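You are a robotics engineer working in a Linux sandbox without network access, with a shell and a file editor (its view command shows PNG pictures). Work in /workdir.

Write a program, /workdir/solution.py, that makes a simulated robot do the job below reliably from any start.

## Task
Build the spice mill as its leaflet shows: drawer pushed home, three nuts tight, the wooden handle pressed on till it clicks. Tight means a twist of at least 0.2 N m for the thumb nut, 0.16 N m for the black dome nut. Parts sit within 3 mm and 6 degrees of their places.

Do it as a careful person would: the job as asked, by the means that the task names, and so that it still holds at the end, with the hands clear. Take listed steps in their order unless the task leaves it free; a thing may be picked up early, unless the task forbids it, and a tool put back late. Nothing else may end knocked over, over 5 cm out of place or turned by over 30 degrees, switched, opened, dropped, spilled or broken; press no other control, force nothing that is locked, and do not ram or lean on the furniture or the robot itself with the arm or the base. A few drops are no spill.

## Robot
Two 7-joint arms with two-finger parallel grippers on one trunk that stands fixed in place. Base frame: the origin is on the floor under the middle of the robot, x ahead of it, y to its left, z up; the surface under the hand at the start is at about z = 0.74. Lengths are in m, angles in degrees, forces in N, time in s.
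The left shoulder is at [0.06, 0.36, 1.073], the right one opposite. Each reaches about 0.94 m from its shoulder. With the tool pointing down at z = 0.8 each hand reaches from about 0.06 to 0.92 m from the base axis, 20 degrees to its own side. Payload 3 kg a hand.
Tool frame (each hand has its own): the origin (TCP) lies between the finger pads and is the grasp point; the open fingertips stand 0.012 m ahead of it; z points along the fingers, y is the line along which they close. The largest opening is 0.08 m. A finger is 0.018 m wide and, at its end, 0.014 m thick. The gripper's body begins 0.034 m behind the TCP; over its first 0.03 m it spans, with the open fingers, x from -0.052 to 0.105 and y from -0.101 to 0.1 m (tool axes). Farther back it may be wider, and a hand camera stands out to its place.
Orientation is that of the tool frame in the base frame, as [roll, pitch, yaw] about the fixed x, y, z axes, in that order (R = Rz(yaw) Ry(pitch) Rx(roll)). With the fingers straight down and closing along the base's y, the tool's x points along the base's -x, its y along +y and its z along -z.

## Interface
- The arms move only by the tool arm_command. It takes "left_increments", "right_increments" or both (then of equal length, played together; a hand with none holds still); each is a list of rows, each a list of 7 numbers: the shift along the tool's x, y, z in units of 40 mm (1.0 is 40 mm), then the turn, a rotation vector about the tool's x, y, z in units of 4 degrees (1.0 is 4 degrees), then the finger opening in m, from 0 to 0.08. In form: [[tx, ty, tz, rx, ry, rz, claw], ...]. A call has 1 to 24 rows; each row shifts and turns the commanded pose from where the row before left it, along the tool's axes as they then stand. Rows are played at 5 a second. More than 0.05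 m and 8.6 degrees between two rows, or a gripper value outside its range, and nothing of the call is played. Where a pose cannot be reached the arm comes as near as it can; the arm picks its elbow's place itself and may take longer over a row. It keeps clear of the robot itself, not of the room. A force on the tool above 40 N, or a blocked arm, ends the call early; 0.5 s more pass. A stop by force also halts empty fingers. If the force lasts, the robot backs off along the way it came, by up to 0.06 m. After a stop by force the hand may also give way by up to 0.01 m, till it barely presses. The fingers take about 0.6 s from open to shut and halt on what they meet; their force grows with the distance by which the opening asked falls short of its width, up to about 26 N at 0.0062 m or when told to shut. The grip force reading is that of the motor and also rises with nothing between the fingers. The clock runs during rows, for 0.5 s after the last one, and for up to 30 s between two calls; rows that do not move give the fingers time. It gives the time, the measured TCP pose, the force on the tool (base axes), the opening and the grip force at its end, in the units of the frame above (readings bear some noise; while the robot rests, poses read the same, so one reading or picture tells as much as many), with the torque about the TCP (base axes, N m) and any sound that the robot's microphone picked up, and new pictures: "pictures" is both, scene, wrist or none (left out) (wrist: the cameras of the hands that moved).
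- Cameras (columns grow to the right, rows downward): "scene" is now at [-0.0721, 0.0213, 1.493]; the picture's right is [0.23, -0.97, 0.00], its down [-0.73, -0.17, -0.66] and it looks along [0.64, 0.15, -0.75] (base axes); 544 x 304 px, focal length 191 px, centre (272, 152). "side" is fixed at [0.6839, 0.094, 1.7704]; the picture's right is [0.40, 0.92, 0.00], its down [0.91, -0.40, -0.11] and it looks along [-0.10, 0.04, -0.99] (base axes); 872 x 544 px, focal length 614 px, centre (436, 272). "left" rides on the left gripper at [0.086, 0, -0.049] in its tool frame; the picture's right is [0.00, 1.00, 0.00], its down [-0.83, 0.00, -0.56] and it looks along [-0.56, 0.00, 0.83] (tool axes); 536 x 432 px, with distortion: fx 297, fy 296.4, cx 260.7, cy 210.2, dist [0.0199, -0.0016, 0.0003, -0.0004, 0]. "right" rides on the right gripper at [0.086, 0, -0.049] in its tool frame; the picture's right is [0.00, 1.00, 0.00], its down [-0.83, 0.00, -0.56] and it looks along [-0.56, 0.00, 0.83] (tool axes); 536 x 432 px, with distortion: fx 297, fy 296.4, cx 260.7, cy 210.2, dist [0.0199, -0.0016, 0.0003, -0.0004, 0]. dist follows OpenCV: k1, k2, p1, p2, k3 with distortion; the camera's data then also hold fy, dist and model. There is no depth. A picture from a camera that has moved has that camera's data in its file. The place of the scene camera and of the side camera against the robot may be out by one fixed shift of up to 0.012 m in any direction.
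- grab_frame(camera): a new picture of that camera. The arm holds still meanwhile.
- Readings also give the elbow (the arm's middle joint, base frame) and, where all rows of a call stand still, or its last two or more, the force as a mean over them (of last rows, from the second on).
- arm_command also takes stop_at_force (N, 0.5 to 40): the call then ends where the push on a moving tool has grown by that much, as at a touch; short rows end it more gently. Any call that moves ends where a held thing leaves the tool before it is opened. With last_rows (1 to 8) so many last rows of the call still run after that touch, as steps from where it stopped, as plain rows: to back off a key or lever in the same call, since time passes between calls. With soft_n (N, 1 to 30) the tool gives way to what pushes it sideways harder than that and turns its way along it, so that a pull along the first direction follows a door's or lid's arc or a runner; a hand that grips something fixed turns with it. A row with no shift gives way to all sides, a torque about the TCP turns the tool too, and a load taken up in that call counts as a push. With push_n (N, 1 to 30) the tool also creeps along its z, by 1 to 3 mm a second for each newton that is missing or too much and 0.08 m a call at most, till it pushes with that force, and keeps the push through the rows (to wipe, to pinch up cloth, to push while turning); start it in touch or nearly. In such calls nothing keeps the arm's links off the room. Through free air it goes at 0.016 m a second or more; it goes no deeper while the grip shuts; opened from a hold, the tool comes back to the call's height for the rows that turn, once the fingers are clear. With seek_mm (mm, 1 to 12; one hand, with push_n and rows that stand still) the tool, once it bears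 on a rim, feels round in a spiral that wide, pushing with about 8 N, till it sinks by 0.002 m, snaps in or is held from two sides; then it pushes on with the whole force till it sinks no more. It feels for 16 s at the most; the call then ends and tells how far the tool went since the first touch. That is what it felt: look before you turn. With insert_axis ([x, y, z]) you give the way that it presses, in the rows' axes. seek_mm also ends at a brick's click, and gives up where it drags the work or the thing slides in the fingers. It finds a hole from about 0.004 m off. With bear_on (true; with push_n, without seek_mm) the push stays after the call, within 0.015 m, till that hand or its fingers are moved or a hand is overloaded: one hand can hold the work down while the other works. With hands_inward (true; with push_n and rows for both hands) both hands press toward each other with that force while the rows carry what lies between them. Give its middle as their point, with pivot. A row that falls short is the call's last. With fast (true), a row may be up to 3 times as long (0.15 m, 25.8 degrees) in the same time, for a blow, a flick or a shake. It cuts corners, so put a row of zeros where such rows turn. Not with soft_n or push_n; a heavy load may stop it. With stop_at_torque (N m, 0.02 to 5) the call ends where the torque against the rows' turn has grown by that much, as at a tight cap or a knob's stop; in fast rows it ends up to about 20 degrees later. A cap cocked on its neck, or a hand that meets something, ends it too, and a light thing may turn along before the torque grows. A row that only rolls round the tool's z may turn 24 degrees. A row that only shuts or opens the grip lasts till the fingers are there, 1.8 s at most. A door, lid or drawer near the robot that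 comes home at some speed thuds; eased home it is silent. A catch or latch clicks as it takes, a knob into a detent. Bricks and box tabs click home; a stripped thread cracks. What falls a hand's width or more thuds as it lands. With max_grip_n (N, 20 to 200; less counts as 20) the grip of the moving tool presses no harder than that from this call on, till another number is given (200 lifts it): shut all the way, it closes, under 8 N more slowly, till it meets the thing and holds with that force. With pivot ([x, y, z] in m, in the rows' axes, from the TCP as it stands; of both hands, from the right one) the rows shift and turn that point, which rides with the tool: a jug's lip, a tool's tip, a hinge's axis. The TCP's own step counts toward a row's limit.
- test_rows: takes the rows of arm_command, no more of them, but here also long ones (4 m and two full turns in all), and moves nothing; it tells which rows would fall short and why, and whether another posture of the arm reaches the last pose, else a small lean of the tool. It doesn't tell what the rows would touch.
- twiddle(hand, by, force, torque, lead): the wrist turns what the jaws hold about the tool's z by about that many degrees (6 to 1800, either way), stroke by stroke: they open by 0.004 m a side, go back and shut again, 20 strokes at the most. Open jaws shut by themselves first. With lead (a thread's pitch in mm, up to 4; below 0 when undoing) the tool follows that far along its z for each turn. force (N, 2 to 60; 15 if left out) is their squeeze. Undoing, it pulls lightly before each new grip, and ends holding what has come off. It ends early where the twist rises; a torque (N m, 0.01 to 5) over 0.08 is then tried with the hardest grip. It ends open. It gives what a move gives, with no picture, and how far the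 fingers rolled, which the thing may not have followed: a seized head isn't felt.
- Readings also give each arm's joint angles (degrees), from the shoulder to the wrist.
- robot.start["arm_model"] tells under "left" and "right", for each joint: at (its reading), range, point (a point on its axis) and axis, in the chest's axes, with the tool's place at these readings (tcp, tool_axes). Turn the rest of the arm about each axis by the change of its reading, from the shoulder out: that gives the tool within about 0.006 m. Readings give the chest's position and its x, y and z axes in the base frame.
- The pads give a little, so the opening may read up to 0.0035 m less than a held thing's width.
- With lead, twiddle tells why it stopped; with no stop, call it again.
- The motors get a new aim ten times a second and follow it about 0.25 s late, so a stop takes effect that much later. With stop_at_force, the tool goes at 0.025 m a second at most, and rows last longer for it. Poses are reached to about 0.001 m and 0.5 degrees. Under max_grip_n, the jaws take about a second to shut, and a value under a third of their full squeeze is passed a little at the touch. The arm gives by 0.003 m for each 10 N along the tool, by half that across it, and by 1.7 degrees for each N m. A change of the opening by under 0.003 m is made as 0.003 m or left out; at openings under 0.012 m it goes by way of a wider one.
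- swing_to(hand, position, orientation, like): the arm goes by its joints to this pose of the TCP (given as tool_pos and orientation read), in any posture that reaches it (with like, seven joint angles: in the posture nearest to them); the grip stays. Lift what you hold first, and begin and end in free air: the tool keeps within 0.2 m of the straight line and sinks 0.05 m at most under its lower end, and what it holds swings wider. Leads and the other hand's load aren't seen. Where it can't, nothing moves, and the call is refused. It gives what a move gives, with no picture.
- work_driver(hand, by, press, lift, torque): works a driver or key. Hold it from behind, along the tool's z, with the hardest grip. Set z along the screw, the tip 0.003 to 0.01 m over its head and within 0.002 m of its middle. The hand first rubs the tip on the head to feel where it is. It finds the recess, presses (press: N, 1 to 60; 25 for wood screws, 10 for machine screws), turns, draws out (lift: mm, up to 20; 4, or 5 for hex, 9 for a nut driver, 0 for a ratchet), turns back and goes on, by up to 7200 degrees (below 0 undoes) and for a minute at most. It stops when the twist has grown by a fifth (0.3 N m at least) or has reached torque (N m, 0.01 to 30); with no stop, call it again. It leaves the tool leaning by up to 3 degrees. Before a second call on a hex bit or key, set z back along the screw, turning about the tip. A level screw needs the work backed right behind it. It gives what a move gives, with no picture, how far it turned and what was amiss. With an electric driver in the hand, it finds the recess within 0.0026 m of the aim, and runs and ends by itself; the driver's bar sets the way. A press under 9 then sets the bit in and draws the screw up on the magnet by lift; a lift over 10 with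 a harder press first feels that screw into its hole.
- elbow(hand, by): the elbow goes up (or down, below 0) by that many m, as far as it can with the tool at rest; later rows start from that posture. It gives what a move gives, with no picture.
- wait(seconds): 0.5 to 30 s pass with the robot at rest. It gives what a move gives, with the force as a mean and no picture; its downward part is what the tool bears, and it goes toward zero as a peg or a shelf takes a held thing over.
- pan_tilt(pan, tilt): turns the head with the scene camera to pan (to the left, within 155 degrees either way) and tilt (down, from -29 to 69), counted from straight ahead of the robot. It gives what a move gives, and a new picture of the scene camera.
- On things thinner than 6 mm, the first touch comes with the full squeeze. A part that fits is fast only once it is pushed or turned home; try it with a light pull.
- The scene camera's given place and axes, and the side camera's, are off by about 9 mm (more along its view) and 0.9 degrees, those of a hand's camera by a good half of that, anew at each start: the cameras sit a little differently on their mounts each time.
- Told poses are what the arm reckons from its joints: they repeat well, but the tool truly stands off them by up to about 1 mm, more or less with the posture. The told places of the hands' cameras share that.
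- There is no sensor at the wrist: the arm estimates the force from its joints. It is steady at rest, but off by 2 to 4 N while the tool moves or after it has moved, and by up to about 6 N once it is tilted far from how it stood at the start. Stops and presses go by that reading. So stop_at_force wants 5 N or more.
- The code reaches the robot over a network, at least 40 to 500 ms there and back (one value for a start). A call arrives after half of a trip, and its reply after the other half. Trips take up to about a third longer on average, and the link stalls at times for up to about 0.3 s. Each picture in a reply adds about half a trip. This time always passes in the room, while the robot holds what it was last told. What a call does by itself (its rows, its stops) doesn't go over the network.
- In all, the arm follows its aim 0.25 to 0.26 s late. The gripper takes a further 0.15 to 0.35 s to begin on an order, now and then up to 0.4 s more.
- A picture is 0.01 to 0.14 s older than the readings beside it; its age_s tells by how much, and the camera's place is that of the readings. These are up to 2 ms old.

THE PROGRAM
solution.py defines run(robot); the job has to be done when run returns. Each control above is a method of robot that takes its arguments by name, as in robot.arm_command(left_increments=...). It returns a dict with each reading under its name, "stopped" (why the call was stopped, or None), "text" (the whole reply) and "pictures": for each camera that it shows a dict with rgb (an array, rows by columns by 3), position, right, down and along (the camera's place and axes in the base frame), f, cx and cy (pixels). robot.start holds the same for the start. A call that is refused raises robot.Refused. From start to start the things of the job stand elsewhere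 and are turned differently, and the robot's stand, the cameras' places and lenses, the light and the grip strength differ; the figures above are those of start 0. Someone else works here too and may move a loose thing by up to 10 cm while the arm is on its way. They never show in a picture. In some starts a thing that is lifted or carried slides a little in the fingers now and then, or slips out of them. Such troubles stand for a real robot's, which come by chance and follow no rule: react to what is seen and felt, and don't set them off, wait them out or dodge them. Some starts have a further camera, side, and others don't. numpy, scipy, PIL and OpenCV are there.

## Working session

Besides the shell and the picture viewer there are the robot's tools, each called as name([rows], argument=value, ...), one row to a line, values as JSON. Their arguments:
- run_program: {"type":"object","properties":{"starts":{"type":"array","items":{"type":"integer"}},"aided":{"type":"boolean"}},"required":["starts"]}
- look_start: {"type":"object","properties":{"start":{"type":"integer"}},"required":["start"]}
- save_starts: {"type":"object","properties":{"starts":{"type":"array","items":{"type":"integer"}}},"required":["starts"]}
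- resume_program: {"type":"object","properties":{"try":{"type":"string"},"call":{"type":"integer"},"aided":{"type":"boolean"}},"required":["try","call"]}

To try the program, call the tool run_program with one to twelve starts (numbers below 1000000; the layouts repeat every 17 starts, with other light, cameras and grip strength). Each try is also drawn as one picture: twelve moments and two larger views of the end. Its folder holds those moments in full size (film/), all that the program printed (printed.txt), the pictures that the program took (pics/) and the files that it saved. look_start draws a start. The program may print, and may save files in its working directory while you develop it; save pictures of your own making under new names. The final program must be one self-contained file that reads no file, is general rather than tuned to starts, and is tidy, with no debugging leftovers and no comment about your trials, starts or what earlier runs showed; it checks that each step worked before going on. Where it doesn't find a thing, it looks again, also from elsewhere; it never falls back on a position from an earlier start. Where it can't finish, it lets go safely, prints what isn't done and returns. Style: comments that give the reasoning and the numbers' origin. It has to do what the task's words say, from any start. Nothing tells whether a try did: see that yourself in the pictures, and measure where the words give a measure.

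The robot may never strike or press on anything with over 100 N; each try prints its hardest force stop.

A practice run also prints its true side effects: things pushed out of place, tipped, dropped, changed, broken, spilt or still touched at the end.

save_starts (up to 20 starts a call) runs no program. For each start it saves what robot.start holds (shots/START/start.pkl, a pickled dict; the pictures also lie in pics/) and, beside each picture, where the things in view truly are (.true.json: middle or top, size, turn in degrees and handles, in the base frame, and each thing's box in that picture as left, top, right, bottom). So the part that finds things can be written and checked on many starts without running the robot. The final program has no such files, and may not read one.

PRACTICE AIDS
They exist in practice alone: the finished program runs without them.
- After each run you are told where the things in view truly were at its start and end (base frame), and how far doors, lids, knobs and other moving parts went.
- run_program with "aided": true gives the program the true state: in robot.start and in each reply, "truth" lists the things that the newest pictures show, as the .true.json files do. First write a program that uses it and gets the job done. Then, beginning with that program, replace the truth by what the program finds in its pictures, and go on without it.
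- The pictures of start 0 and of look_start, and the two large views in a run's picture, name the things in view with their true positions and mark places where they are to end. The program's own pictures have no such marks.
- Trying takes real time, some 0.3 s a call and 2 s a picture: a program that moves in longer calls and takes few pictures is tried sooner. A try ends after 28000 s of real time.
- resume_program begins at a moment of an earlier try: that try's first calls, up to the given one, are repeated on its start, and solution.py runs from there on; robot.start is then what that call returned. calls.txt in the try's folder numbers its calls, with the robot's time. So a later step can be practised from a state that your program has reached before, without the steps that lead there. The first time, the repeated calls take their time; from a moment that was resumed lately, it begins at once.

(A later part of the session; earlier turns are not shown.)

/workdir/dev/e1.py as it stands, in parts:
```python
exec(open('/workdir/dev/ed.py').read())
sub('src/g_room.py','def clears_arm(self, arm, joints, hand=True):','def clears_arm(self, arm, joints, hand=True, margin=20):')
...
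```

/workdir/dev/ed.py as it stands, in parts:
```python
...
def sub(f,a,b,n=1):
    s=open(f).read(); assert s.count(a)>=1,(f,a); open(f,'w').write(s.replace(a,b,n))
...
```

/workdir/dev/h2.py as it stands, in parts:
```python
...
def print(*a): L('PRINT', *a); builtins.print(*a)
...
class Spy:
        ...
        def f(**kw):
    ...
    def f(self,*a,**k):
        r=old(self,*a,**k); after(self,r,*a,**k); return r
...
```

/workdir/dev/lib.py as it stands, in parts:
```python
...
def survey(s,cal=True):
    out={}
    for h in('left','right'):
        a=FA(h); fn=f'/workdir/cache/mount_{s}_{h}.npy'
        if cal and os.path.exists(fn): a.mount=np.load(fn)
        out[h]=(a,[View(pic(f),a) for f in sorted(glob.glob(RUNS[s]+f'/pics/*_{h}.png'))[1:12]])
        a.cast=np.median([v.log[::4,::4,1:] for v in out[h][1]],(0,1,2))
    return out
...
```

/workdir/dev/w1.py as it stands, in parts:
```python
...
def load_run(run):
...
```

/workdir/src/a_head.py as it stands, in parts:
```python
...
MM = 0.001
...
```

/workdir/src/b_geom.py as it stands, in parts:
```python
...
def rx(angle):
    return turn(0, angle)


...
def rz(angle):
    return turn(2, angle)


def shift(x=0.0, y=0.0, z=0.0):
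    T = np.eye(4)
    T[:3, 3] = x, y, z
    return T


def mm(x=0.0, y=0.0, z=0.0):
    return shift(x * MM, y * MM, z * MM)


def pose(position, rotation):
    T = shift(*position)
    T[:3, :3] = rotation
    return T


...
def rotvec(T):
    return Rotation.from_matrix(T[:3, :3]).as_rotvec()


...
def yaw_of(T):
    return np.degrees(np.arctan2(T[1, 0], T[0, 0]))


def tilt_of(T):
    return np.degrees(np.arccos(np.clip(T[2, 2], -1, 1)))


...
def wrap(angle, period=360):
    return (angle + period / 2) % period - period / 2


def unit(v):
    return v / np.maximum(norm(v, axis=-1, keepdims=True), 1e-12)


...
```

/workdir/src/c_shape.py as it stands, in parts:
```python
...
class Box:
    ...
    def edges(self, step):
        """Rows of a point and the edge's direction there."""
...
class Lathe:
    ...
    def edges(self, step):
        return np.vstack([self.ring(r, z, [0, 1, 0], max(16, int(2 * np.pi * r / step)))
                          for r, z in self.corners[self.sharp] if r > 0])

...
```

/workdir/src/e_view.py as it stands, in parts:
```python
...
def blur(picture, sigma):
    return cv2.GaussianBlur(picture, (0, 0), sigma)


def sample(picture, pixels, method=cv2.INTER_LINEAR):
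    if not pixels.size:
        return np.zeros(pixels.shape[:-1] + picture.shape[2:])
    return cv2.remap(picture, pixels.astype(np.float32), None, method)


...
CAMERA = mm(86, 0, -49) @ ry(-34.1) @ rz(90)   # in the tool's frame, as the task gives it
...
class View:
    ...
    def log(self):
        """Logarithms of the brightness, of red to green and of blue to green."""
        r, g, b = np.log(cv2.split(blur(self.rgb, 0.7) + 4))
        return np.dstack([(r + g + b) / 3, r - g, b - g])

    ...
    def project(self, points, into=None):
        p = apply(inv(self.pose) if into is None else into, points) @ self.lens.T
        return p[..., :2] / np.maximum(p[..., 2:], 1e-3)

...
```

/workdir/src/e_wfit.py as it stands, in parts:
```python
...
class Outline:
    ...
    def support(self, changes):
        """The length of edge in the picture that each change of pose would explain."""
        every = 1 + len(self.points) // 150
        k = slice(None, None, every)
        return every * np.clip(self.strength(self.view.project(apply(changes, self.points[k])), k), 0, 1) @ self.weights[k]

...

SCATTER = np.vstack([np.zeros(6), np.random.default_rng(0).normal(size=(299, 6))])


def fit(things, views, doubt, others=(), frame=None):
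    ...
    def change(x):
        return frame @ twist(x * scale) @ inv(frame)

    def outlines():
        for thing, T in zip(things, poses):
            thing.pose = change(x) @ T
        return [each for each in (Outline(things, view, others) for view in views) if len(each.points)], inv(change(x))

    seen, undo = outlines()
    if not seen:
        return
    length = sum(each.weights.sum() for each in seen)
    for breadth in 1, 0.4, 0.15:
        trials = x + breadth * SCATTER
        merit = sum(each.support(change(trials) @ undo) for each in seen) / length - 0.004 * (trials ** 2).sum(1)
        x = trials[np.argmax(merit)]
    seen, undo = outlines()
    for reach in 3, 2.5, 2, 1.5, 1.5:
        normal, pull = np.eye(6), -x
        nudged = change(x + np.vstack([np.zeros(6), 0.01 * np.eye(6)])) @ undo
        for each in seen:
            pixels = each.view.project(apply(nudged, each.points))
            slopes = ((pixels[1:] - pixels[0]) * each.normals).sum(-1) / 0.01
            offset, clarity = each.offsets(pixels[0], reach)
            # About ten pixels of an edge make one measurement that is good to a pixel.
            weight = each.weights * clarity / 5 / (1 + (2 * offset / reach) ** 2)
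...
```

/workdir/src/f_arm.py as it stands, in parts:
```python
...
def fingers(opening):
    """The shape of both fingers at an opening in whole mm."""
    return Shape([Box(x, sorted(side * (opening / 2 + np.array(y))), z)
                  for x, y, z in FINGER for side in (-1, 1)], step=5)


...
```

```bash
cd /workdir && cat runs/034_start17/log.txt | cut -c1-170 | tail -n +151; sed -n '95,112p;206,213p' runs/034_start17/calls.txt | cut -c1-260
```

```text
   inspect collar [0.5, -0.1, -0.4]
== #430 t=990 crank
   #434 measure crankx1 1v edge 0.61 col 0.76 ok err [-2.1, -1.1, 1.0] yaw 0.7 tilt 40/38
PRINT Attempt 1 at the crank failed: the fingers did not close on the crank.
   #488 measure casex10 5v edge 0.53 col 0.39 ok err [1.0, 0.3, -0.0] yaw -0.5 tilt 0/0
  #488 survey missing [] [0.602 0.119] -136
== #488 t=1090 crank
   #491 measure crankx1 1v edge 0.29 col 0.43 ok err [-2.0, -0.1, 6.1] yaw -0.5 tilt 44/90
PRINT Attempt 2 at the crank failed: the fingers did not close on the crank.
   #543 measure casex10 5v edge 0.45 col 0.43 ok err [1.2, 0.3, -0.0] yaw -0.6 tilt 0/0
  #543 survey missing [] [0.602 0.119] -136
== #543 t=1184 crank
PRINT Attempt 3 at the crank failed: no hand can get at the crank.
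   #590 measure casex10 5v edge 0.53 col 0.38 ok err [0.8, 0.3, -0.0] yaw -0.5 tilt 0/0
  #590 survey missing [] [0.602 0.119] -135
== #590 t=1258 crank
PRINT Attempt 4 at the crank failed: no hand can get at the crank.
PRINT Not done: crank, dome, handle 591 calls, t=1269, cpu 272
95 187.4 s grab_frame
96 188.8 s arm_command
97 192.4 s arm_command
98 194.1 s arm_command
99 195.7 s arm_command
100 197.7 s arm_command
101 198.9 s swing_to
102 200.1 s swing_to
103 200.1 s grab_frame
104 201.3 s arm_command
105 203.2 s arm_command
106 204.2 s arm_command
107 205.1 s arm_command
108 206.5 s arm_command
109 207.5 s arm_command
110 208.4 s arm_command
111 209.9 s arm_command
112 210.9 s arm_command
206 310.4 s grab_frame
207 323.6 s swing_to
208 327.5 s swing_to
209 330.0 s arm_command
210 331.0 s arm_command
211 333.2 s arm_command
212 333.2 s grab_frame
213 336.0 s swing_to
```

```bash
cd /workdir && cat dev/w1.py; ls runs/034_start17/pics | head -80 | tr '\n' ' '; ls runs/034_start17/film
```

```text
# overlay single-view fits of a run:  python w1.py RUN [call numbers]
exec(open('/workdir/dev/lib.py').read())
def load_run(run):
    run=glob.glob(f'/workdir/runs/{run}*')[0] if not run.startswith('/') else run
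    pics=[f for f in sorted(glob.glob(run+'/pics/*.png'),key=lambda f:int(os.path.basename(f).split('_')[0])) if not os.path.basename(f).startswith('000')]
    grabs=[int(l.split()[0]) for l in open(run+'/calls.txt') if 'grab_frame' in l]
    st=ld(sorted(glob.glob(run+'/state*.pkl'))[0]); out=[]
    for e in ld(run+'/views.pkl'):
        n,side,P,things,T0=e[:5]; x=e[5] if len(e)>5 else {}
        a=FA(side); a.mount,a.cast=st['arms'][side=='right'][:2]; a.opening=x.get('opening',.066)
        v=View(pic(pics[len(pics)-len(grabs)+grabs.index(n)]),a)
        out.append((n,v,[Thing(KINDS[k],T) for k,T in things],[Thing(KINDS[k],T) for k,T in x.get('others',[])],T0))
    return out
def whole(v,things,others,gain=1.3):
    im=np.clip(v.rgb*gain,0,255).astype(np.uint8); im[v.clear==0]//=2
    o=Outline(things,v,others)
    for p in v.project(o.points): cv2.circle(im,tuple(np.round(p*16).astype(int)),10,(0,255,255),-1,shift=4)
    return im
def parts_of(thing,v,others=()):
    o=Outline([thing],v,others); e=o.support(np.eye(4)[None])[0]/(o.weights.sum()+30)
    p,c=skin_toward(thing,v.eye); s=v.shows(p)&~hidden(p,v.eye,[thing,*others]); col=sample(v.colour,v.project(p[s])[None])[0]; out=f'edge {e:.2f}'
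    for n in set(c[s]): k=list(COLOURS)[n]; x=col[c[s]==n]; out+=f' | {k} n{len(x)} like {likeness(x,*COLOURS[k]).mean():.2f} med {np.median(x,0).round(2).tolist()}'
    return out
if __name__=='__main__':
    R=load_run(sys.argv[1]); want=[int(a) for a in sys.argv[2:]]; ims=[]
    for n,v,things,others,T0 in R:
        if n in want or not want:
            print(n,things[0].name,parts_of(things[0],v,others+things[1:])); im=whole(v,things,others); cv2.putText(im,f'{n} {things[0].name}',(5,20),0,.6,(255,255,255),2); ims.append(im)
    while len(ims)%3: ims.append(ims[0]*0)
    cv2.imwrite('/workdir/pics/w1.png',np.vstack([np.hstack(ims[i:i+3]) for i in range(0,len(ims),3)])[...,::-1])
000_left.json 000_left.png 000_right.json 000_right.png 000_scene.json 000_scene.png 000_side.json 000_side.png 005_left.json 005_left.png 007_left.json 007_left.png 009_left.json 009_left.png 012_left.json 012_left.png 014_left.json 014_left.png 016_left.json 016_left.png 018_left.json 018_left.png 021_left.json 021_left.png 023_left.json 023_left.png 025_left.json 025_left.png 028_left.json 028_left.png 032_right.json 032_right.png 034_right.json 034_right.png 037_right.json 037_right.png 039_right.json 039_right.png 041_right.json 041_right.png 044_right.json 044_right.png 046_right.json 046_right.png 048_right.json 048_right.png 050_right.json 050_right.png 053_right.json 053_right.png 055_right.json 055_right.png 060_right.json 060_right.png 070_right.json 070_right.png 075_left.json 075_left.png 083_left.json 083_left.png 094_left.json 094_left.png 099_right.json 099_right.png 105_right.json 105_right.png 111_right.json 111_right.png 116_left.json 116_left.png 125_left.json 125_left.png 188_left.json 188_left.png 190_left.json 190_left.png 192_left.json 192_left.png 196_left.json 196_left.png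 00_0s.png
01_37s.png
02_91s.png
03_135s.png
04_198s.png
05_272s.png
06_341s.png
07_471s.png
08_713s.png
09_978s.png
10_1088s.png
11_1269s.png
```

```bash
cd /workdir/dev && python w1.py 034_start17 103 222 434 491 2>&1 | cut -c1-200
```

```text
103 case edge 0.42 | walnut n247 like 0.63 med [-0.7599999904632568, 0.10000000149011612, 0.03999999910593033] | steel n11 like 0.42 med [-0.5600000023841858, -0.009999999776482582, 0.1599999964237213
103 ring edge 0.62 | iron n118 like 0.52 med [-1.1399999856948853, -0.17000000178813934, 0.3400000035762787]
222 case edge 0.52 | walnut n230 like 0.29 med [-0.6000000238418579, -0.009999999776482582, 0.1899999976158142] | steel n20 like 0.49 med [-0.4000000059604645, -0.029999999329447746, 0.129999995231628
222 ring edge 0.66 | iron n112 like 0.26 med [-1.5, -0.10000000149011612, 0.30000001192092896]
434 crank edge 0.61 | steel n8 like 0.46 med [0.019999999552965164, -0.019999999552965164, 0.12999999523162842] | red n138 like 0.92 med [-0.9900000095367432, 0.8899999856948853, 0.18000000715255737]
491 crank edge 0.29 | steel n8 like 0.29 med [-0.3499999940395355, 0.009999999776482582, 0.07999999821186066] | red n123 like 0.50 med [-0.800000011920929, 0.6000000238418579, 0.05999999865889549]
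```

View /workdir/pics/w1.png

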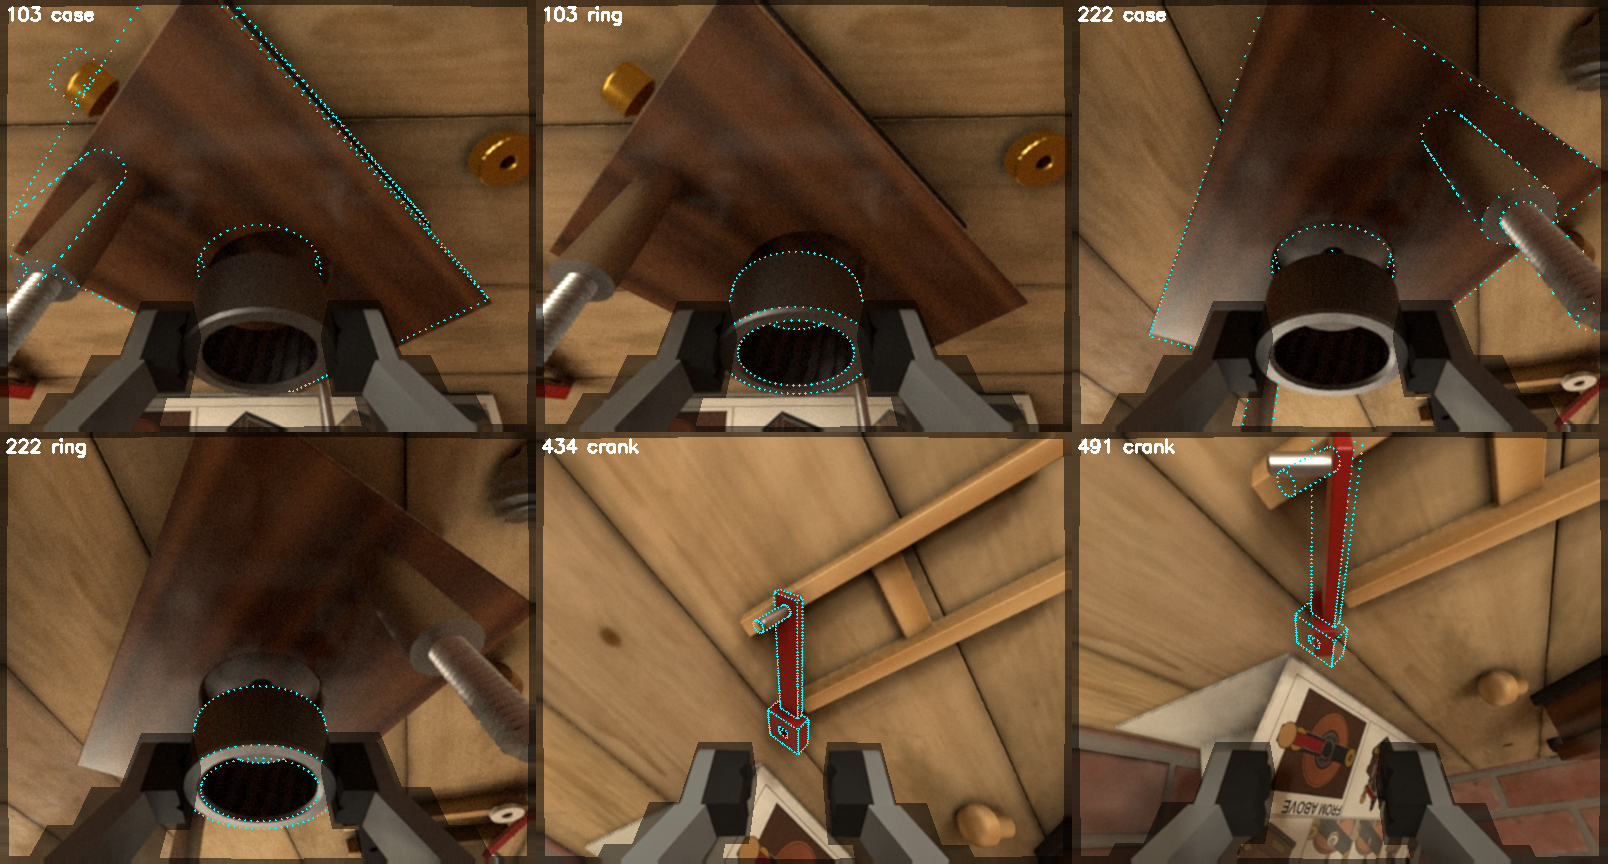

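```bash
cd /workdir && sed -n '/== .* crank/,$p' runs/034_start27/log.txt | cut -c1-150 | grep -v wrench | head -90; echo; sed -n '1,/== .* ring/p' runs/034_start32/log.txt | cut -c1-190 | head -70
```

```text
== #243 t=794 crank
   #245 measure crankx1 1v edge 0.73 col 0.86 ok err [1.1, 0.9, -0.2] yaw 0.9 tilt 39/39
  #249 took crank left lean 6 width 24.8 cost 2.9
   #253 measure casex10 1v edge 0.43 col 0.11 ok err [1.7, 0.9, -0.0] yaw 0.1 tilt 0/0
   #253 in hand [2.5, 0.1, 0.9] [-0.1, 1.8, 0.2] ev 0.45 err [3.2, 2.7, -0.5] yaw 0.1 tilt 2/9
    #255 feel short 24.3
    #258 feel short 24.2
    #261 feel short 25.9
    #264 feel short 2.8
   #267 measure casex11 1v edge 0.47 col 0.17 ok err [1.9, 0.6, -0.0] yaw -0.1 tilt 0/0
   #267 measure crankx1 1v edge 0.73 col 0.70 ok err [1.4, 1.2, -0.4] yaw 0.9 tilt 7/7
   inspect crank [0.5, 0.1, 1.3]
   #268 measure casex11 1v edge 0.47 col 0.18 ok err [1.9, 0.6, -0.0] yaw -0.1 tilt 0/0
   #268 measure crankx1 1v edge 0.72 col 0.70 ok err [1.4, 1.1, -0.4] yaw 0.8 tilt 7/7
   crank -149.1 d-s 134 s-c -1 c-m -150
== #268 t=842 dome
   #271 measure domex1 1v edge 0.79 col 0.78 ok err [1.1, 0.8, 0.0] tilt 0/0
  #275 took dome left lean 15 width 24.6 cost 0.1
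   #278 measure casex11 1v edge 0.52 col 0.21 ok err [1.4, 0.5, -0.0] yaw 0.0 tilt 0/0
   #278 in hand [-0.0, 0.2, -1.2] [-0.0, -0.1, 0.0] ev 0.53 err [1.5, 1.2, 0.0] tilt 0/0
    #280 feel short 2.6
   #283 measure casex12 1v edge 0.49 col 0.22 ok err [1.4, 0.8, -0.0] yaw -0.2 tilt 0/0
   #283 measure domex1 1v edge 0.86 col 0.66 ok err [1.3, 1.0, 0.9] tilt 0/0
   inspect dome [-0.3, -0.2, 6.9]
   #284 measure casex12 1v edge 0.51 col 0.25 ok err [1.5, 0.7, -0.0] yaw -0.2 tilt 0/0
   #284 measure crankx1 1v edge 0.68 col 0.66 ok err [0.3, 1.4, -0.3] yaw 1.2 tilt 7/7
   crank -149.6 d-s 163 s-c 0 c-m -151
   #293 measure casex12 1v edge 0.73 col 0.59 ok err [-0.6, 0.6, -0.0] yaw 0.0 tilt 0/0
   #293 measure domex1 1v edge 0.78 col 0.92 ok err [-0.9, 0.6, 0.5] tilt 0/0
   inspect dome [0.1, -0.3, 6.5]
    #296 twiddle right [-2.0, 0.5, 0.6] None  1010.0
    #297 twiddle right [-1.2, 0.8, 0.1] None  890.0
    #298 twiddle right [-0.5, 0.6, 0.3] None  140.0
   #354 measure casex12 1v edge 0.69 col 0.58 ok err [-0.3, 1.4, -0.0] yaw 0.4 tilt 0/0
   #354 measure domex1 1v edge 0.74 col 0.90 ok err [-0.4, 0.9, 0.9] tilt 0/0
   inspect dome [0.5, 0.1, 0.9]
== #356 t=1159 handle
   #361 measure casex12 1v edge 0.62 col 0.30 ok err [1.3, 0.5, -0.0] yaw 0.4 tilt 0/0
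   #361 measure crankx1 1v edge 0.66 col 0.66 ok err [0.3, 1.3, -0.1] yaw 0.1 tilt 2/1
   crank -151.3 d-s 177 s-c -2 c-m -151
   #369 measure casex12 1v edge 0.67 col 0.60 ok err [1.2, 0.7, -0.0] yaw 0.3 tilt 0/0
   #369 measure crankx1 1v edge 0.63 col 0.77 ok err [1.6, -0.6, -0.7] yaw 0.5 tilt 2/1
   crank 0.2 d-s 176 s-c -1 c-m 0
   #372 measure handlex1 1v edge 0.81 col 0.68 ok err [0.4, 1.9, -0.3] tilt 78/78
  #376 took handle left lean 40 width 26.6 cost 0.6
   #380 measure casex12 1v edge 0.53 col 0.10 ok err [0.0, 0.2, -0.0] yaw -1.7 tilt 0/0
   #380 in hand [0.1, -0.2, 0.2] [0.0, 0.4, 0.0] ev 0.17 err [0.6, 1.5, -0.7] tilt 2/2
    #382 feel short 14.6
   #388 measure casex13 1v edge 0.31 col 0.10 NO err [0.0, 0.2, -0.0] yaw -1.7 tilt 0/0
PRINT Attempt 1 at the handle failed: the mill is not where it was.
   #435 measure casex13 5v edge 0.58 col 0.59 ok err [1.0, 0.6, -0.0] yaw -0.1 tilt 0/0
  #435 survey missing [] [0.569 0.194] -106
== #435 t=1286 handle
   #438 measure casex13 1v edge 0.68 col 0.30 ok err [-1.0, 0.4, -0.0] yaw 0.3 tilt 0/0
   #438 measure handlex1 1v edge 0.65 col 0.63 ok err [0.4, 0.6, 2.6] tilt 2/2
   inspect handle [-1.1, -1.8, 5.6]
PRINT Attempt 2 at the handle failed: the handle stands 4 mm too high.
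   #485 measure casex12 5v edge 0.60 col 0.56 ok err [1.1, 0.4, -0.0] yaw 0.1 tilt 0/0
  #485 survey missing ['handle'] [0.569 0.193] -106
== #485 t=1360 handle
   #489 measure casex12 1v edge 0.58 col 0.56 ok err [1.1, 0.8, -0.0] yaw 0.3 tilt 0/0
   #489 measure crankx1 1v edge 0.10 col 0.51 NO err [2.8, 0.4, -0.6] yaw 2.6 tilt 2/2
PRINT Attempt 3 at the handle failed: the crank does not show on the mill.
   #535 measure casex12 5v edge 0.59 col 0.55 ok err [1.0, 0.6, -0.0] yaw 0.1 tilt 0/0
  #535 survey missing ['handle'] [0.569 0.194] -106
== #535 t=1438 handle
   #538 measure casex12 1v edge 0.58 col 0.34 ok err [-1.3, 0.3, -0.0] yaw -0.1 tilt 0/0
   #538 measure crankx1 1v edge 0.45 col 0.56 ok err [-3.8, 0.8, -3.9] yaw -3.1 tilt 7/2
   crank -5.1 d-s 176 s-c -1 c-m -2
   #545 measure casex12 1v edge 0.63 col 0.37 ok err [-0.9, 0.8, -0.0] yaw 0.2 tilt 0/0
   #545 measure crankx1 1v edge 0.45 col 0.56 ok err [-4.0, -0.5, -3.0] yaw -2.8 tilt 6/1
   crank -3.0 d-s 177 s-c 1 c-m 0
   #549 measure casex12 1v edge 0.62 col 0.60 ok err [1.2, 0.6, -0.0] yaw 0.4 tilt 0/0
   #549 measure crankx1 1v edge 0.47 col 0.57 ok err [1.0, -1.1, -0.8] yaw 1.2 tilt 3/1
   crank 0.8 d-s 177 s-c 1 c-m 0
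PRINT Attempt 4 at the handle failed: no handle is in sight.
PRINT Not done: handle 550 calls, t=1478, cpu 173

  #46 survey missing ['nut'] [0.464 0.091] -95
== #46 t=50 drawer
  case move None
   #49 measure drawerx1 1v edge 0.56 col 0.68 ok err [2.7, 1.6, -0.2] yaw -0.1 tilt 0/0
  #53 took drawer right lean 20 width 56.2 cost 1.4
REFUSED swing_to it found no way there; nothing moved
PRINT Attempt 1 at the drawer failed: the right arm refused: it found no way there; nothing moved.
   #100 measure casex1 5v edge 0.52 col 0.58 ok err [0.4, -0.6, 0.0] yaw -0.3 tilt 0/0
  #100 survey missing ['drawer', 'nut'] [0.464 0.09 ] -95
    #103 feel short 7.8
   #106 measure drawerx1 1v edge 0.60 col 0.66 ok err [0.5, 2.5, -0.2] yaw 0.2 tilt 0/0
  #106 set down
== #106 t=165 drawer
  case move None
   #108 measure drawerx1 1v edge 0.61 col 0.67 ok err [0.1, 2.4, -0.2] yaw 0.1 tilt 0/0
    #110 feel short 1.7
  #112 took drawer right lean 20 width 55.8 cost 0.8
   #114 measure casex1 1v edge 0.64 col 0.67 ok err [1.3, 3.0, 0.0] yaw -0.1 tilt 0/0
   #114 in hand [-0.4, 0.3, -1.8] [0.1, 0.3, 0.2] ev 0.53 err [0.2, 2.6, 0.5] yaw 0.6 tilt 0/0
    #116 feel short 60.6
    #119 feel short 30.4
    #122 feel short 4.1
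   #125 measure casex2 1v edge 0.58 col 0.69 ok err [1.0, 2.7, 0.0] yaw 0.1 tilt 0/0
   #125 measure drawerx1 1v edge 0.61 col 0.56 ok err [0.5, 1.7, 1.0] yaw 0.9 tilt 0/1
   inspect drawer [50.8, 0.3, 1.2]
   #128 measure casex2 1v edge 0.55 col 0.46 ok err [0.9, 2.0, 0.0] yaw 0.2 tilt 0/0
   #128 measure drawerx1 1v edge 0.62 col 0.65 ok err [0.5, 0.5, 0.5] yaw 0.8 tilt 0/1
   inspect drawer [51.3, 0.5, 0.8]
    #130 feel short 4.1
   #133 measure casex2 1v edge 0.65 col 0.73 ok err [1.0, 3.5, 0.0] yaw 0.1 tilt 0/0
   #133 measure drawerx1 1v edge 0.58 col 0.59 ok err [0.1, 1.2, -0.3] yaw 0.1 tilt 0/0
   inspect drawer [2.9, -0.0, -0.1]
    #135 feel short 4.6
   #138 measure casex2 1v edge 0.63 col 0.73 ok err [1.1, 3.6, 0.0] yaw 0.1 tilt 0/0
   #138 measure drawerx1 1v edge 0.62 col 0.60 ok err [0.2, 1.2, -0.2] yaw 0.3 tilt 0/0
   inspect drawer [3.1, -0.1, 0.1]
    #140 feel short 4.4
   #143 measure casex2 1v edge 0.65 col 0.74 ok err [1.2, 3.1, 0.0] yaw 0.0 tilt 0/0
   #143 measure drawerx1 1v edge 0.62 col 0.60 ok err [0.2, 0.8, -0.3] yaw 0.2 tilt 0/0
   inspect drawer [2.9, -0.1, -0.0]
    #145 feel short 5.1
PRINT Attempt 2 at the drawer failed: the drawer is not home.
   #194 measure casex2 5v edge 0.61 col 0.72 ok err [0.5, -0.4, 0.0] yaw -0.2 tilt 0/0
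  #194 survey missing ['nut'] [0.464 0.093] -95
== #194 t=296 drawer
   #197 measure casex2 1v edge 0.58 col 0.49 ok err [1.2, 1.6, 0.0] yaw -0.3 tilt 0/0
   #197 measure drawerx1 1v edge 0.62 col 0.24 ok err [0.4, 1.8, -0.0] yaw -0.1 tilt 0/0
   inspect drawer [0.4, 0.1, 0.2]
== #197 t=325 ring
```

```bash
cd /workdir && cat dev/lib.py; cat cache/runs.txt | head -20; grep -h -B2 "set down" runs/03[34]*/log.txt runs/029*/log.txt | grep -v measure | cut -c1-100
```

```text
import glob,json,time,sys,os,pickle
from u import ld,montage,truth,start,offset
for f in sorted(glob.glob('/workdir/src/*.py')):
    if os.path.basename(f)[0] in globals().get('ONLY','abcdefgh'): exec(compile(open(f).read(),f,'exec'))
RUNS={int(r.split('start')[1]):r for r in sorted(glob.glob('/workdir/runs/02[013]_*'))+open('/workdir/cache/runs.txt').read().split()}
class FA:
    def __init__(s,side): s.side=side; s.mount=np.eye(4); s.opening=.08; s.wood=np.zeros(3)
def pic(f):
    p=json.load(open(f[:-4]+'.json')); p['rgb']=cv2.imread(f)[...,::-1].copy(); return p
def survey(s,cal=True):
    out={}
    for h in('left','right'):
        a=FA(h); fn=f'/workdir/cache/mount_{s}_{h}.npy'
        if cal and os.path.exists(fn): a.mount=np.load(fn)
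        out[h]=(a,[View(pic(f),a) for f in sorted(glob.glob(RUNS[s]+f'/pics/*_{h}.png'))[1:12]])
        a.cast=np.median([v.log[::4,::4,1:] for v in out[h][1]],(0,1,2))
    return out
VERB=False
class Th:
    def __init__(s,name,shape,pose): s.name,s.shape,s.pose=name,shape,pose
SH={'mill case':CASE,'mill drawer':DRAWER,'grinding ring':RING,'mill spindle':SPINDLE,'copper hopper':HOPPER,'bridge bar':BAR,'nylon washer':WASHER,'steel collar':COLLAR,'red crank':CRANK,'thumb nut':NUT,'black dome nut':DOME,'wooden crank handle':HANDLE,'mill parts rest':REST,'spindle holder':HOLDER}
def truths(s):
    out=[]
    for t in truth(s):
        if t['name'] in SH:
            sh=SH[t['name']]; out.append(Th(t['name'],sh,shift(*t['centre'])@rz(t['yaw'])@shift(*-sh.middle))); out[-1].t=t
    return out
def overlay(v,things,others=(),size=300,gain=1.5):
    o=Outline(things,v,others)
    if len(o.points)<3: return np.zeros((size,size,3),np.uint8)
    uv=v.project(o.points); c=(uv.min(0)+uv.max(0))/2; S=size/(np.ptp(uv,axis=0).max()*1.1+14)
    M=np.array([[S,0,size/2-S*c[0]],[0,S,size/2-S*c[1]]]); im=np.clip(cv2.warpAffine(v.rgb,M,(size,size),flags=cv2.INTER_CUBIC)*gain,0,255).astype(np.uint8)
    for p in uv@M[:,:2].T+M[:,2]: cv2.circle(im,tuple(np.round(p*16).astype(int)),12,(0,255,255),-1,shift=4)
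    return im
def nearest(V,t,n=4):
    c=apply(t.pose,t.shape.middle[None]); return sorted([v for v in V if v.shows(c)[0]],key=lambda v:norm(v.eye-c[0]))[:n]
NM={'case':'mill case','drawer':'mill drawer','ring':'grinding ring','spindle':'mill spindle','hopper':'copper hopper','bar':'bridge bar','washer':'nylon washer','collar':'steel collar','crank':'red crank','nut':'thumb nut','dome':'black dome nut','handle':'wooden crank handle','rest':'mill parts rest','holder':'spindle holder'}
def off(s,t):
    d=[norm(np.array(x['centre'])-t.middle)*1e3 for x in truth(s) if x['name']==NM[t.name]]; return min(d) if d else -1
def found(s): return [Thing(KINDS[n],T) for n,T in ld(f'/workdir/cache/found{s}.pkl')]
/workdir/runs/024_start4
/workdir/runs/026_start0
/workdir/runs/026_start1
/workdir/runs/026_start10
/workdir/runs/026_start12
/workdir/runs/026_start13
/workdir/runs/026_start14
/workdir/runs/026_start3
/workdir/runs/026_start5
/workdir/runs/026_start6
/workdir/runs/026_start7
/workdir/runs/026_start8
/workdir/runs/026_start9
/workdir/runs/027_start15
/workdir/runs/027_start16
    #375 feel short 1.6
  #378 set down
--
    #491 feel short 5.2
  #494 set down
--
  #606 survey missing ['nut', 'handle'] [0.451 0.059] -58
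  #612 set down
--
  #314 survey missing ['spindle'] [0.509 0.255] -80
  #320 set down
--
  #431 survey missing ['spindle'] [0.509 0.255] -80
  #437 set down
--
  #126 took drawer left lean 0 width 55.5 cost 1.4
  #132 set down
--
    #209 feel short 8.3
  #212 set down
--
    #103 feel short 7.8
  #106 set down
--
    #314 feel short 1.7
  #317 set down
--
    #429 feel short 1.6
  #432 set down
```

```bash
cd /workdir/dev && cat > f1.py <<'E'
exec(open('/workdir/dev/lib.py').read())
ims=[]
for s in (0,4,9):
    S=survey(s)
    for h in('left','right'):
        a,V=S[h]; m=np.median([v.rgb for v in V],0); sd=np.std([v.log[...,0] for v in V],0)
        im=np.clip(m*1.6,0,255).astype(np.uint8)[270:]
        im=cv2.resize(im,None,fx=1.7,fy=1.7,interpolation=cv2.INTER_CUBIC)
        p=V[0].project(fingers(80).edges[:,:3],inv(CAMERA@a.mount))
        for q in ((p-[0,270]+.5)*1.7-.5): cv2.circle(im,tuple(np.round(q*16).astype(int)),12,(0,255,255),-1,shift=4)
        ims.append(im); print(s,h,(a.mount[:3,3]*1e3).round(1),np.degrees(rotvec(a.mount)).round(2),V[0].rgb.shape,V[0].lens[0])
w=min(i.shape[1] for i in ims); hh=min(i.shape[0] for i in ims); ims=[i[:hh,:w] for i in ims]
cv2.imwrite('/workdir/pics/w1.png',np.vstack([np.hstack(ims[i:i+2]) for i in range(0,6,2)])[...,::-1])
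E
python f1.py
```

```text
0 left [-2.2 -4.   0.5] [ 0.04  0.11 -0.45] (432, 536, 3) [297.    0.  260.2]
0 right [-0.4  2.4  3. ] [0.22 0.01 0.24] (432, 536, 3) [297.    0.  260.2]
4 left [-5.6 -0.9  0.9] [0.04 0.09 0.39] (432, 536, 3) [297.    0.  260.2]
4 right [-3.6  1.5  1.1] [ 0.41 -0.08  0.05] (432, 536, 3) [297.    0.  260.2]
9 left [3.  0.2 2.2] [0.07 0.27 0.19] (432, 536, 3) [297.    0.  260.2]
9 right [-3.  -4.1 -3.6] [ 0.34 -0.11 -0.19] (432, 536, 3) [297.    0.  260.2]
```

View /workdir/pics/w1.png

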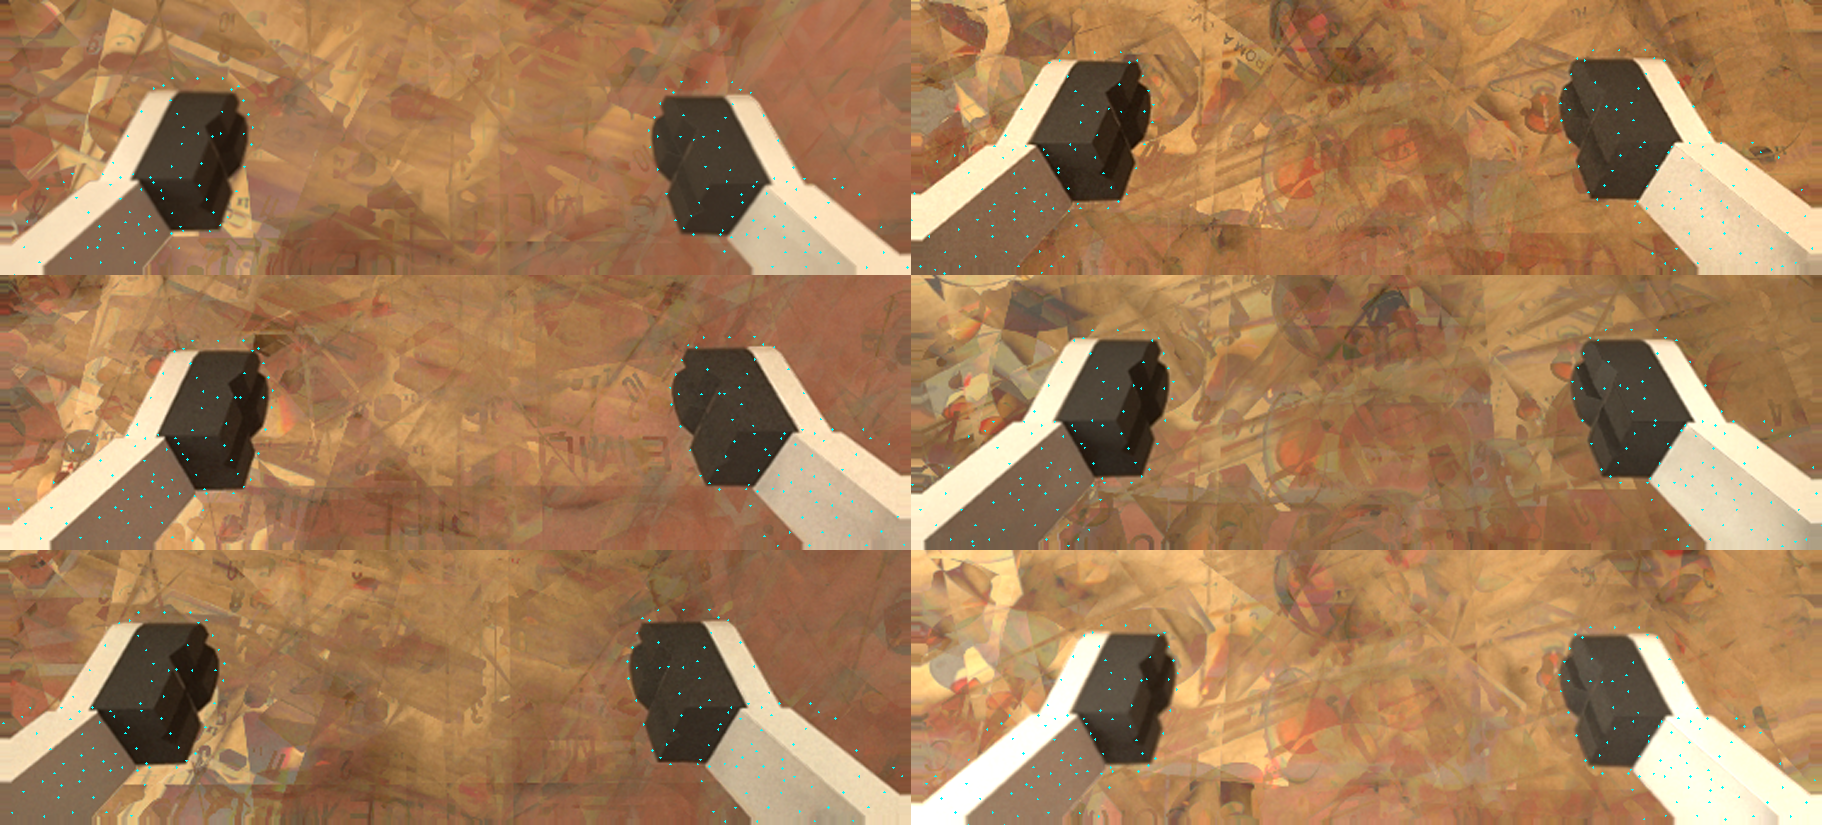

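```bash
cd /workdir/dev && cat > f2.py <<'E'
exec(open('/workdir/dev/lib.py').read())
def lines(p):
    xa,zt,yo,zb,xb=p; out=[]
    for s in(1,-1):
        out+=[((xa,s*43,zt),(xa,s*(yo-1.5),zt)),((xa,s*yo,zb+2),(xa,s*yo,zt-2)),((xb,s*43,zb),(xb,s*(yo-1.5),zb)),((xa-2,s*yo,zb),(xb+2,s*yo,zb))]
    return np.array(out)*MM
D=[]
for s in range(17):
    try: S=survey(s)
    except Exception as e: continue
    for h in('left','right'):
        a,V=S[h]
        if len(V)<8: continue
        m=np.log(blur(np.median([v.rgb for v in V],0).mean(2).astype('f'),.8)+4); D.append((s,h,a.mount,V[0],m))
def offs(p,mount,v,m,R=7):
    L=lines(p); P=v.project(L[:,0,None]+np.linspace(0,1,12)[:,None]*(L[:,1]-L[:,0])[:,None],inv(CAMERA@mount))
    n=unit((P[:,-1]-P[:,0])[:,::-1]*[1,-1]); st=np.arange(-R,R+.01,.1); out=[]
    for q,nn in zip(P,n):
        pr=sample(m,q[None]+st[:,None,None]*nn,cv2.INTER_CUBIC).mean(1); g=np.abs(np.gradient(cv2.GaussianBlur(pr[:,None],(0,0),4)[:,0])); out.append((q.mean(0)+st[g.argmax()]*nn,nn))
    return np.array(out)
p0=np.array([8.5,10.5,48.,-9,-8.5]); 
def resid(p,mount,v,O):
    L=lines(p); P=v.project(L.mean(1),inv(CAMERA@mount)); return ((P-O[:,0])*O[:,1]).sum(1)
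im=D[0][4]; s,h,mt,v,m=D[0]
for it in range(3):
    O=[offs(p0,mt,v,m,9 if it==0 else 6) for s,h,mt,v,m in D]
    p0=least_squares(lambda p:np.r_[np.concatenate([resid(p,d[2],d[3],o) for d,o in zip(D,O)]),(p[0]+p[4])*10],p0,loss='soft_l1').x; print(p0.round(2))
T=[]
for d,o in zip(D,O):
    r=least_squares(lambda t:resid(p0,d[2]@mm(*t),d[3],o),np.zeros(3),loss='soft_l1',f_scale=.3); T.append(r.x); print(d[0],d[1][0],r.x.round(1),r.fun.round(1))
print(np.std(T,0).round(2))
E
python f2.py
```

```text
[ 11.7    7.46  47.6   -7.15 -11.67]
[ 12.37   6.98  47.2   -6.76 -12.4 ]
[ 12.3    7.04  47.25  -6.68 -12.35]
0 l [ 0.4 -0.1  0.5] [ 0.6 -0.2 -3.6 -0.8  0.1  0.1  5.5  0.2]
0 r [ 0.3  0.  -0.6] [ 0.   0.2  6.7  0.5  0.2 -0.1 -6.4 -0.4]
1 l [ 0.4 -0.3  0.2] [ 1.3 -0.1 -4.3 -0.4 -1.  -0.6  2.5 -0.1]
1 r [ 0.5  0.3 -0.4] [-0.4 -0.2 -2.6 -0.1  0.3  0.5 -4.3  0.3]
2 l [ 0.2 -0.4  0.3] [ 0.6  0.1  3.5  0.1  0.  -0.6  0.2 -0.6]
2 r [ 0.1 -0.4 -0.4] [-1.   0.1  1.5  0.4  0.4  0.2 -5.6  0. ]
3 l [-0.  0.  0.] [ 0.  -0.   0.1 -0.   0.1  0.2  4.   0.3]
3 r [ 0.1 -0.  -0.2] [-0.4  0.1  2.4  0.3 -0.  -0.2 -4.6 -0.5]
4 l [0.5 0.2 0.4] [ 0.3 -0.3  0.6 -0.3  0.5 -0.2  1.9 -0.2]
4 r [ 0.7 -0.  -0.5] [ 0.3  0.  -3.2 -0.  -0.  -0.4 -1.2 -0.3]
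5 l [ 0.4 -0.2  0.2] [ 0.5 -0.2 -6.2 -0.6  0.2  0.2  1.1  0.4]
5 r [0.2 0.5 0.1] [-0.2  0.2  2.3  0.6  0.  -0.2 -5.1 -0.5]
6 l [-0.1 -0.1  0.2] [ 0.3  0.2  3.6  0.1 -0.  -0.1  1.  -0.1]
6 r [ 0.1  0.3 -0.7] [-1.1 -0.   5.1  0.2  1.1  0.2 -4.5  0. ]
7 l [ 0.2 -0.5  0.1] [ 0.9  0.1 -7.   0.1 -0.  -0.4 -2.1 -0.3]
7 r [ 0.2 -0.4 -0.4] [ 0.4  0.4 -3.9  0.2 -0.3 -0.3 -0.5 -0.2]
8 l [ 0.2 -0.1  0.1] [ 0.2 -0.1 -1.6 -0.1  0.4  0.  -0.7  0. ]
8 r [0.2 0.4 0.1] [ 0.   0.2  6.1  0.2 -0.3 -0.1  4.  -0.1]
9 l [0.2 0.1 0.8] [ 0.   0.1  1.9  0.2  0.8 -0.1 -0.9 -0.3]
9 r [ 0.3  0.3 -0.5] [-0.2  0.2  4.3  0.4 -0.  -0.2 -0.6 -0.6]
10 l [-0.1 -0.3 -0.1] [-0.1 -0.2 -2.1 -0.8 -0.2  0.2  5.2  0.6]
10 r [ 0.4 -0.  -0.6] [-0.  -0.2  4.5 -0.2 -0.1 -0.4  1.6 -0.4]
11 l [ 0.1 -0.1 -0.1] [ 0.5 -0.  -0.  -0.1 -0.2 -0.3  2.4 -0.1]
11 r [ 0.1  0.2 -0.1] [ 0.3  0.1 -3.7 -0.  -0.6  0.1  3.3  0.3]
12 l [ 0.  -0.4  0.1] [ 0.   0.2  3.1  0.5  0.5 -0.1 -2.  -0.3]
12 r [ 0.3 -0.  -0.2] [ 1.1  0.  -4.4 -0.1 -1.  -0.1  2.7  0. ]
13 l [0.6 0.4 0.3] [ 0.1 -0.4 -0.2 -1.8  1.   0.3  4.2  0.6]
13 r [ 0.   0.3 -0.5] [ 0.1  0.8  2.3  0.4 -0.5 -0.1  2.9 -0. ]
14 l [0.3 0.3 0.5] [ 0.4 -0.   3.7 -0.   0.3 -0.1  3.3 -0.1]
14 r [ 0.3  0.7 -0.6] [ 0.3  0.2  9.   0.1  0.1 -0.   0.9 -0. ]
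15 l [-0.1 -0.3  0.7] [ 0.3  0.6 -0.1  0.4 -0.2 -0.3 -0.2 -0.2]
15 r [-0.3 -0.2 -0.5] [ 0.1  0.5 -4.4  0.3 -0.4 -0.2 -1.3 -0.1]
16 l [-0.1  0.2  0.9] [ 0.1 -0.1 -1.4 -0.2 -0.2  0.1  0.4  0.4]
16 r [ 0.2  0.  -0.1] [-0.   0.1  6.   0.1 -0.3 -0.4  0.1 -0.4]
[0.21 0.3  0.42]
```

```bash
cd /workdir/dev && cat ed.py; cp ../src/e_wfit.py old_wfit.py; python - <<'E'
exec(open('/workdir/dev/ed.py').read())
sub('e_wfit','''SCATTER = np.vstack([np.zeros(6), np.random.default_rng(0).normal(size=(299, 6))])
''','''SCATTER = np.random.default_rng(0).normal(size=(7500, 6))
''')
sub('e_wfit','''    for breadth in 1, 0.4, 0.15:
        trials = x + breadth * SCATTER
        merit = sum(each.support(change(trials) @ undo) for each in seen) / length - 0.004 * (trials ** 2).sum(1)
        x = trials[np.argmax(merit)]
    seen, undo = outlines()
''','''    # A single view is a close one, where a millimetre is many pixels: it needs the most trials.
    best, count = x[None], len(SCATTER) // len(views) ** 2
    for breadth in 1.6 if len(views) == 1 else 1, 0.4, 0.15:
        trials = np.vstack([best, np.resize(best, (count, 6)) + breadth * SCATTER[:count]])
        merit = sum(each.support(change(trials) @ undo) for each in seen) / length - 0.004 * (trials ** 2).sum(1)
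        best, count = trials[np.argsort(-merit)[:1 + count // 400]], max(300, count // 3)
    x = best[0]
    seen, undo = outlines()
''')
E
cat > f3.py <<'E'
# capture test of mill fits: old against new
exec(open('/workdir/dev/w1.py').read().split("if __name__")[0])
import re
new=fit; exec(open('/workdir/dev/old_wfit.py').read().replace('SCATTER','SCAT0')); old=fit
rng=np.random.default_rng(1); res=[]
for run in sys.argv[1:]:
    log=open(glob.glob(f'/workdir/runs/{run}*')[0]+'/log.txt').read()
    for n,v,things,others,T0 in load_run(run):
        if things[0].name!='case': continue
        m=re.search(rf'#{n} measure case\S+ 1v .* ok err (\[.*\]) yaw (\S+)',log)
        if not m: continue
        C=things[0].pose; TR=shift(*-np.array(eval(m[1]))*MM)@C@rz(-float(m[2])); rel=[inv(C)@t.pose for t in things]
        a=rng.uniform(0,6.28); P=mm(5*np.cos(a),5*np.sin(a))@TR@rz(rng.normal()*1.5); row=[]
        for f,d in((old,(2,2,0,0,0,1.5)),(new,(2,2,0,0,0,1.5)),(new,(2,2,.8,0,0,1.5))):
            for t,r in zip(things,rel): t.pose=P@r
            t0=time.time(); f(things,[v],d,others); dt=time.time()-t0
            row.append(np.r_[(things[0].pose[:3,3]-TR[:3,3])*1e3,wrap(yaw_of(things[0].pose)-yaw_of(TR)),dt])
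        row=np.array(row); res.append(row)
        if norm(row[1:,:2],axis=1).max()>2.7: print(run,n,v.arm.side,len(things),round(tilt_of(v.pose@rx(180))),m[1],row[:,:4].round(1).tolist())
res=np.array(res); e=norm(res[...,:2],axis=-1)
print(len(res),'>3mm',(e>3).sum(0),'median',np.median(e,0).round(2),'yaw',np.median(abs(res[...,3]),0).round(2),'z',res[:,2,2].mean().round(2),res[:,2,2].std().round(2),'time',res[...,4].mean(0).round(2))
E
timeout 560 python f3.py 034_start17 034_start27 034_start32
```

```text
import os
os.chdir('/workdir')
def sub(f,a,b,n=1):
    s=open(f).read(); assert s.count(a)>=1,(f,a); open(f,'w').write(s.replace(a,b,n))
def cut(f,a,b,new):
    s=open(f).read(); i=s.index(a); j=s.index(b,i) if b else len(s); open(f,'w').write(s[:i]+new+s[j:])
034_start17 58 right 1 34 [-1.5, -0.2, 0.0] [[0.7, 2.1, 0.0, -0.2], [0.7, 2.1, 0.0, -0.2], [2.9, 4.1, 0.0, -0.3]]
034_start17 81 right 2 60 [-3.7, -1.6, 0.0] [[-4.7, -1.1, 0.0, 0.7], [-4.7, -1.1, 0.0, 0.7], [-2.1, -0.5, -1.0, 0.1]]
034_start17 86 right 2 60 [-4.3, -1.7, 0.0] [[-2.8, -3.0, 0.0, -0.8], [-2.8, -3.0, 0.0, -0.8], [-1.0, -0.6, -1.4, -0.4]]
034_start17 91 right 2 60 [-2.3, -3.3, 0.0] [[-4.2, -1.1, 0.0, 0.6], [-4.2, -1.1, 0.0, 0.6], [-1.1, -0.2, -1.4, -0.1]]
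034_start17 103 left 2 34 [-3.4, -3.8, 0.0] [[-1.8, 4.0, -0.0, 3.3], [-1.8, 4.0, -0.0, 3.3], [-0.9, 3.1, -0.4, 2.5]]
034_start27 78 right 2 54 [0.0, 1.7, 0.0] [[0.0, 1.6, 0.0, -0.2], [0.0, 1.6, 0.0, -0.2], [0.3, 3.1, -0.9, -0.1]]
034_start27 81 right 2 60 [-0.4, 2.3, 0.0] [[-0.4, 2.5, 0.0, 0.0], [-0.4, 2.5, 0.0, 0.0], [-0.2, 3.2, -0.4, 0.0]]
034_start27 86 right 2 60 [0.2, 1.8, 0.0] [[-2.1, -3.3, 0.0, 0.3], [-2.1, -3.3, 0.0, 0.3], [0.2, 2.3, -0.4, 0.1]]
034_start27 380 left 12 71 [0.0, 0.2, -0.0] [[0.8, 2.7, 0.0, -1.8], [0.8, 2.7, 0.0, -1.8], [1.7, 2.8, 0.6, -1.9]]
034_start32 114 right 1 54 [1.3, 3.0, 0.0] [[0.6, 3.1, 0.0, 0.4], [0.6, 3.1, 0.0, 0.4], [0.7, 2.9, 0.0, 0.5]]
034_start32 125 right 2 54 [1.0, 2.7, 0.0] [[1.0, 2.9, 0.0, 0.1], [1.0, 2.9, 0.0, 0.1], [0.9, 1.8, 0.3, 0.1]]
034_start32 138 right 2 60 [1.1, 3.6, 0.0] [[1.2, 3.6, 0.0, -0.0], [1.2, 3.6, 0.0, -0.0], [1.2, 3.3, 0.2, -0.0]]
034_start32 143 right 2 60 [1.2, 3.1, 0.0] [[1.1, 3.1, 0.0, 0.1], [1.1, 3.1, 0.0, 0.1], [1.1, 3.2, -0.1, 0.1]]
034_start32 521 right 12 34 [0.6, 2.7, -0.0] [[0.1, -5.3, 0.0, 0.7], [0.1, -5.3, 0.0, 0.7], [0.1, -5.0, -0.6, 0.7]]
113 >3mm [10 10  8] median [1.34 1.34 1.21] yaw [0.32 0.32 0.32] z -0.55 0.53 time [0.13 0.11 0.11]Traceback (most recent call last):
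  File "<stdin>", line 2, in <module>
  File "<string>", line 4, in sub
FileNotFoundError: [Errno 2] No such file or directory: 'e_wfit'
```

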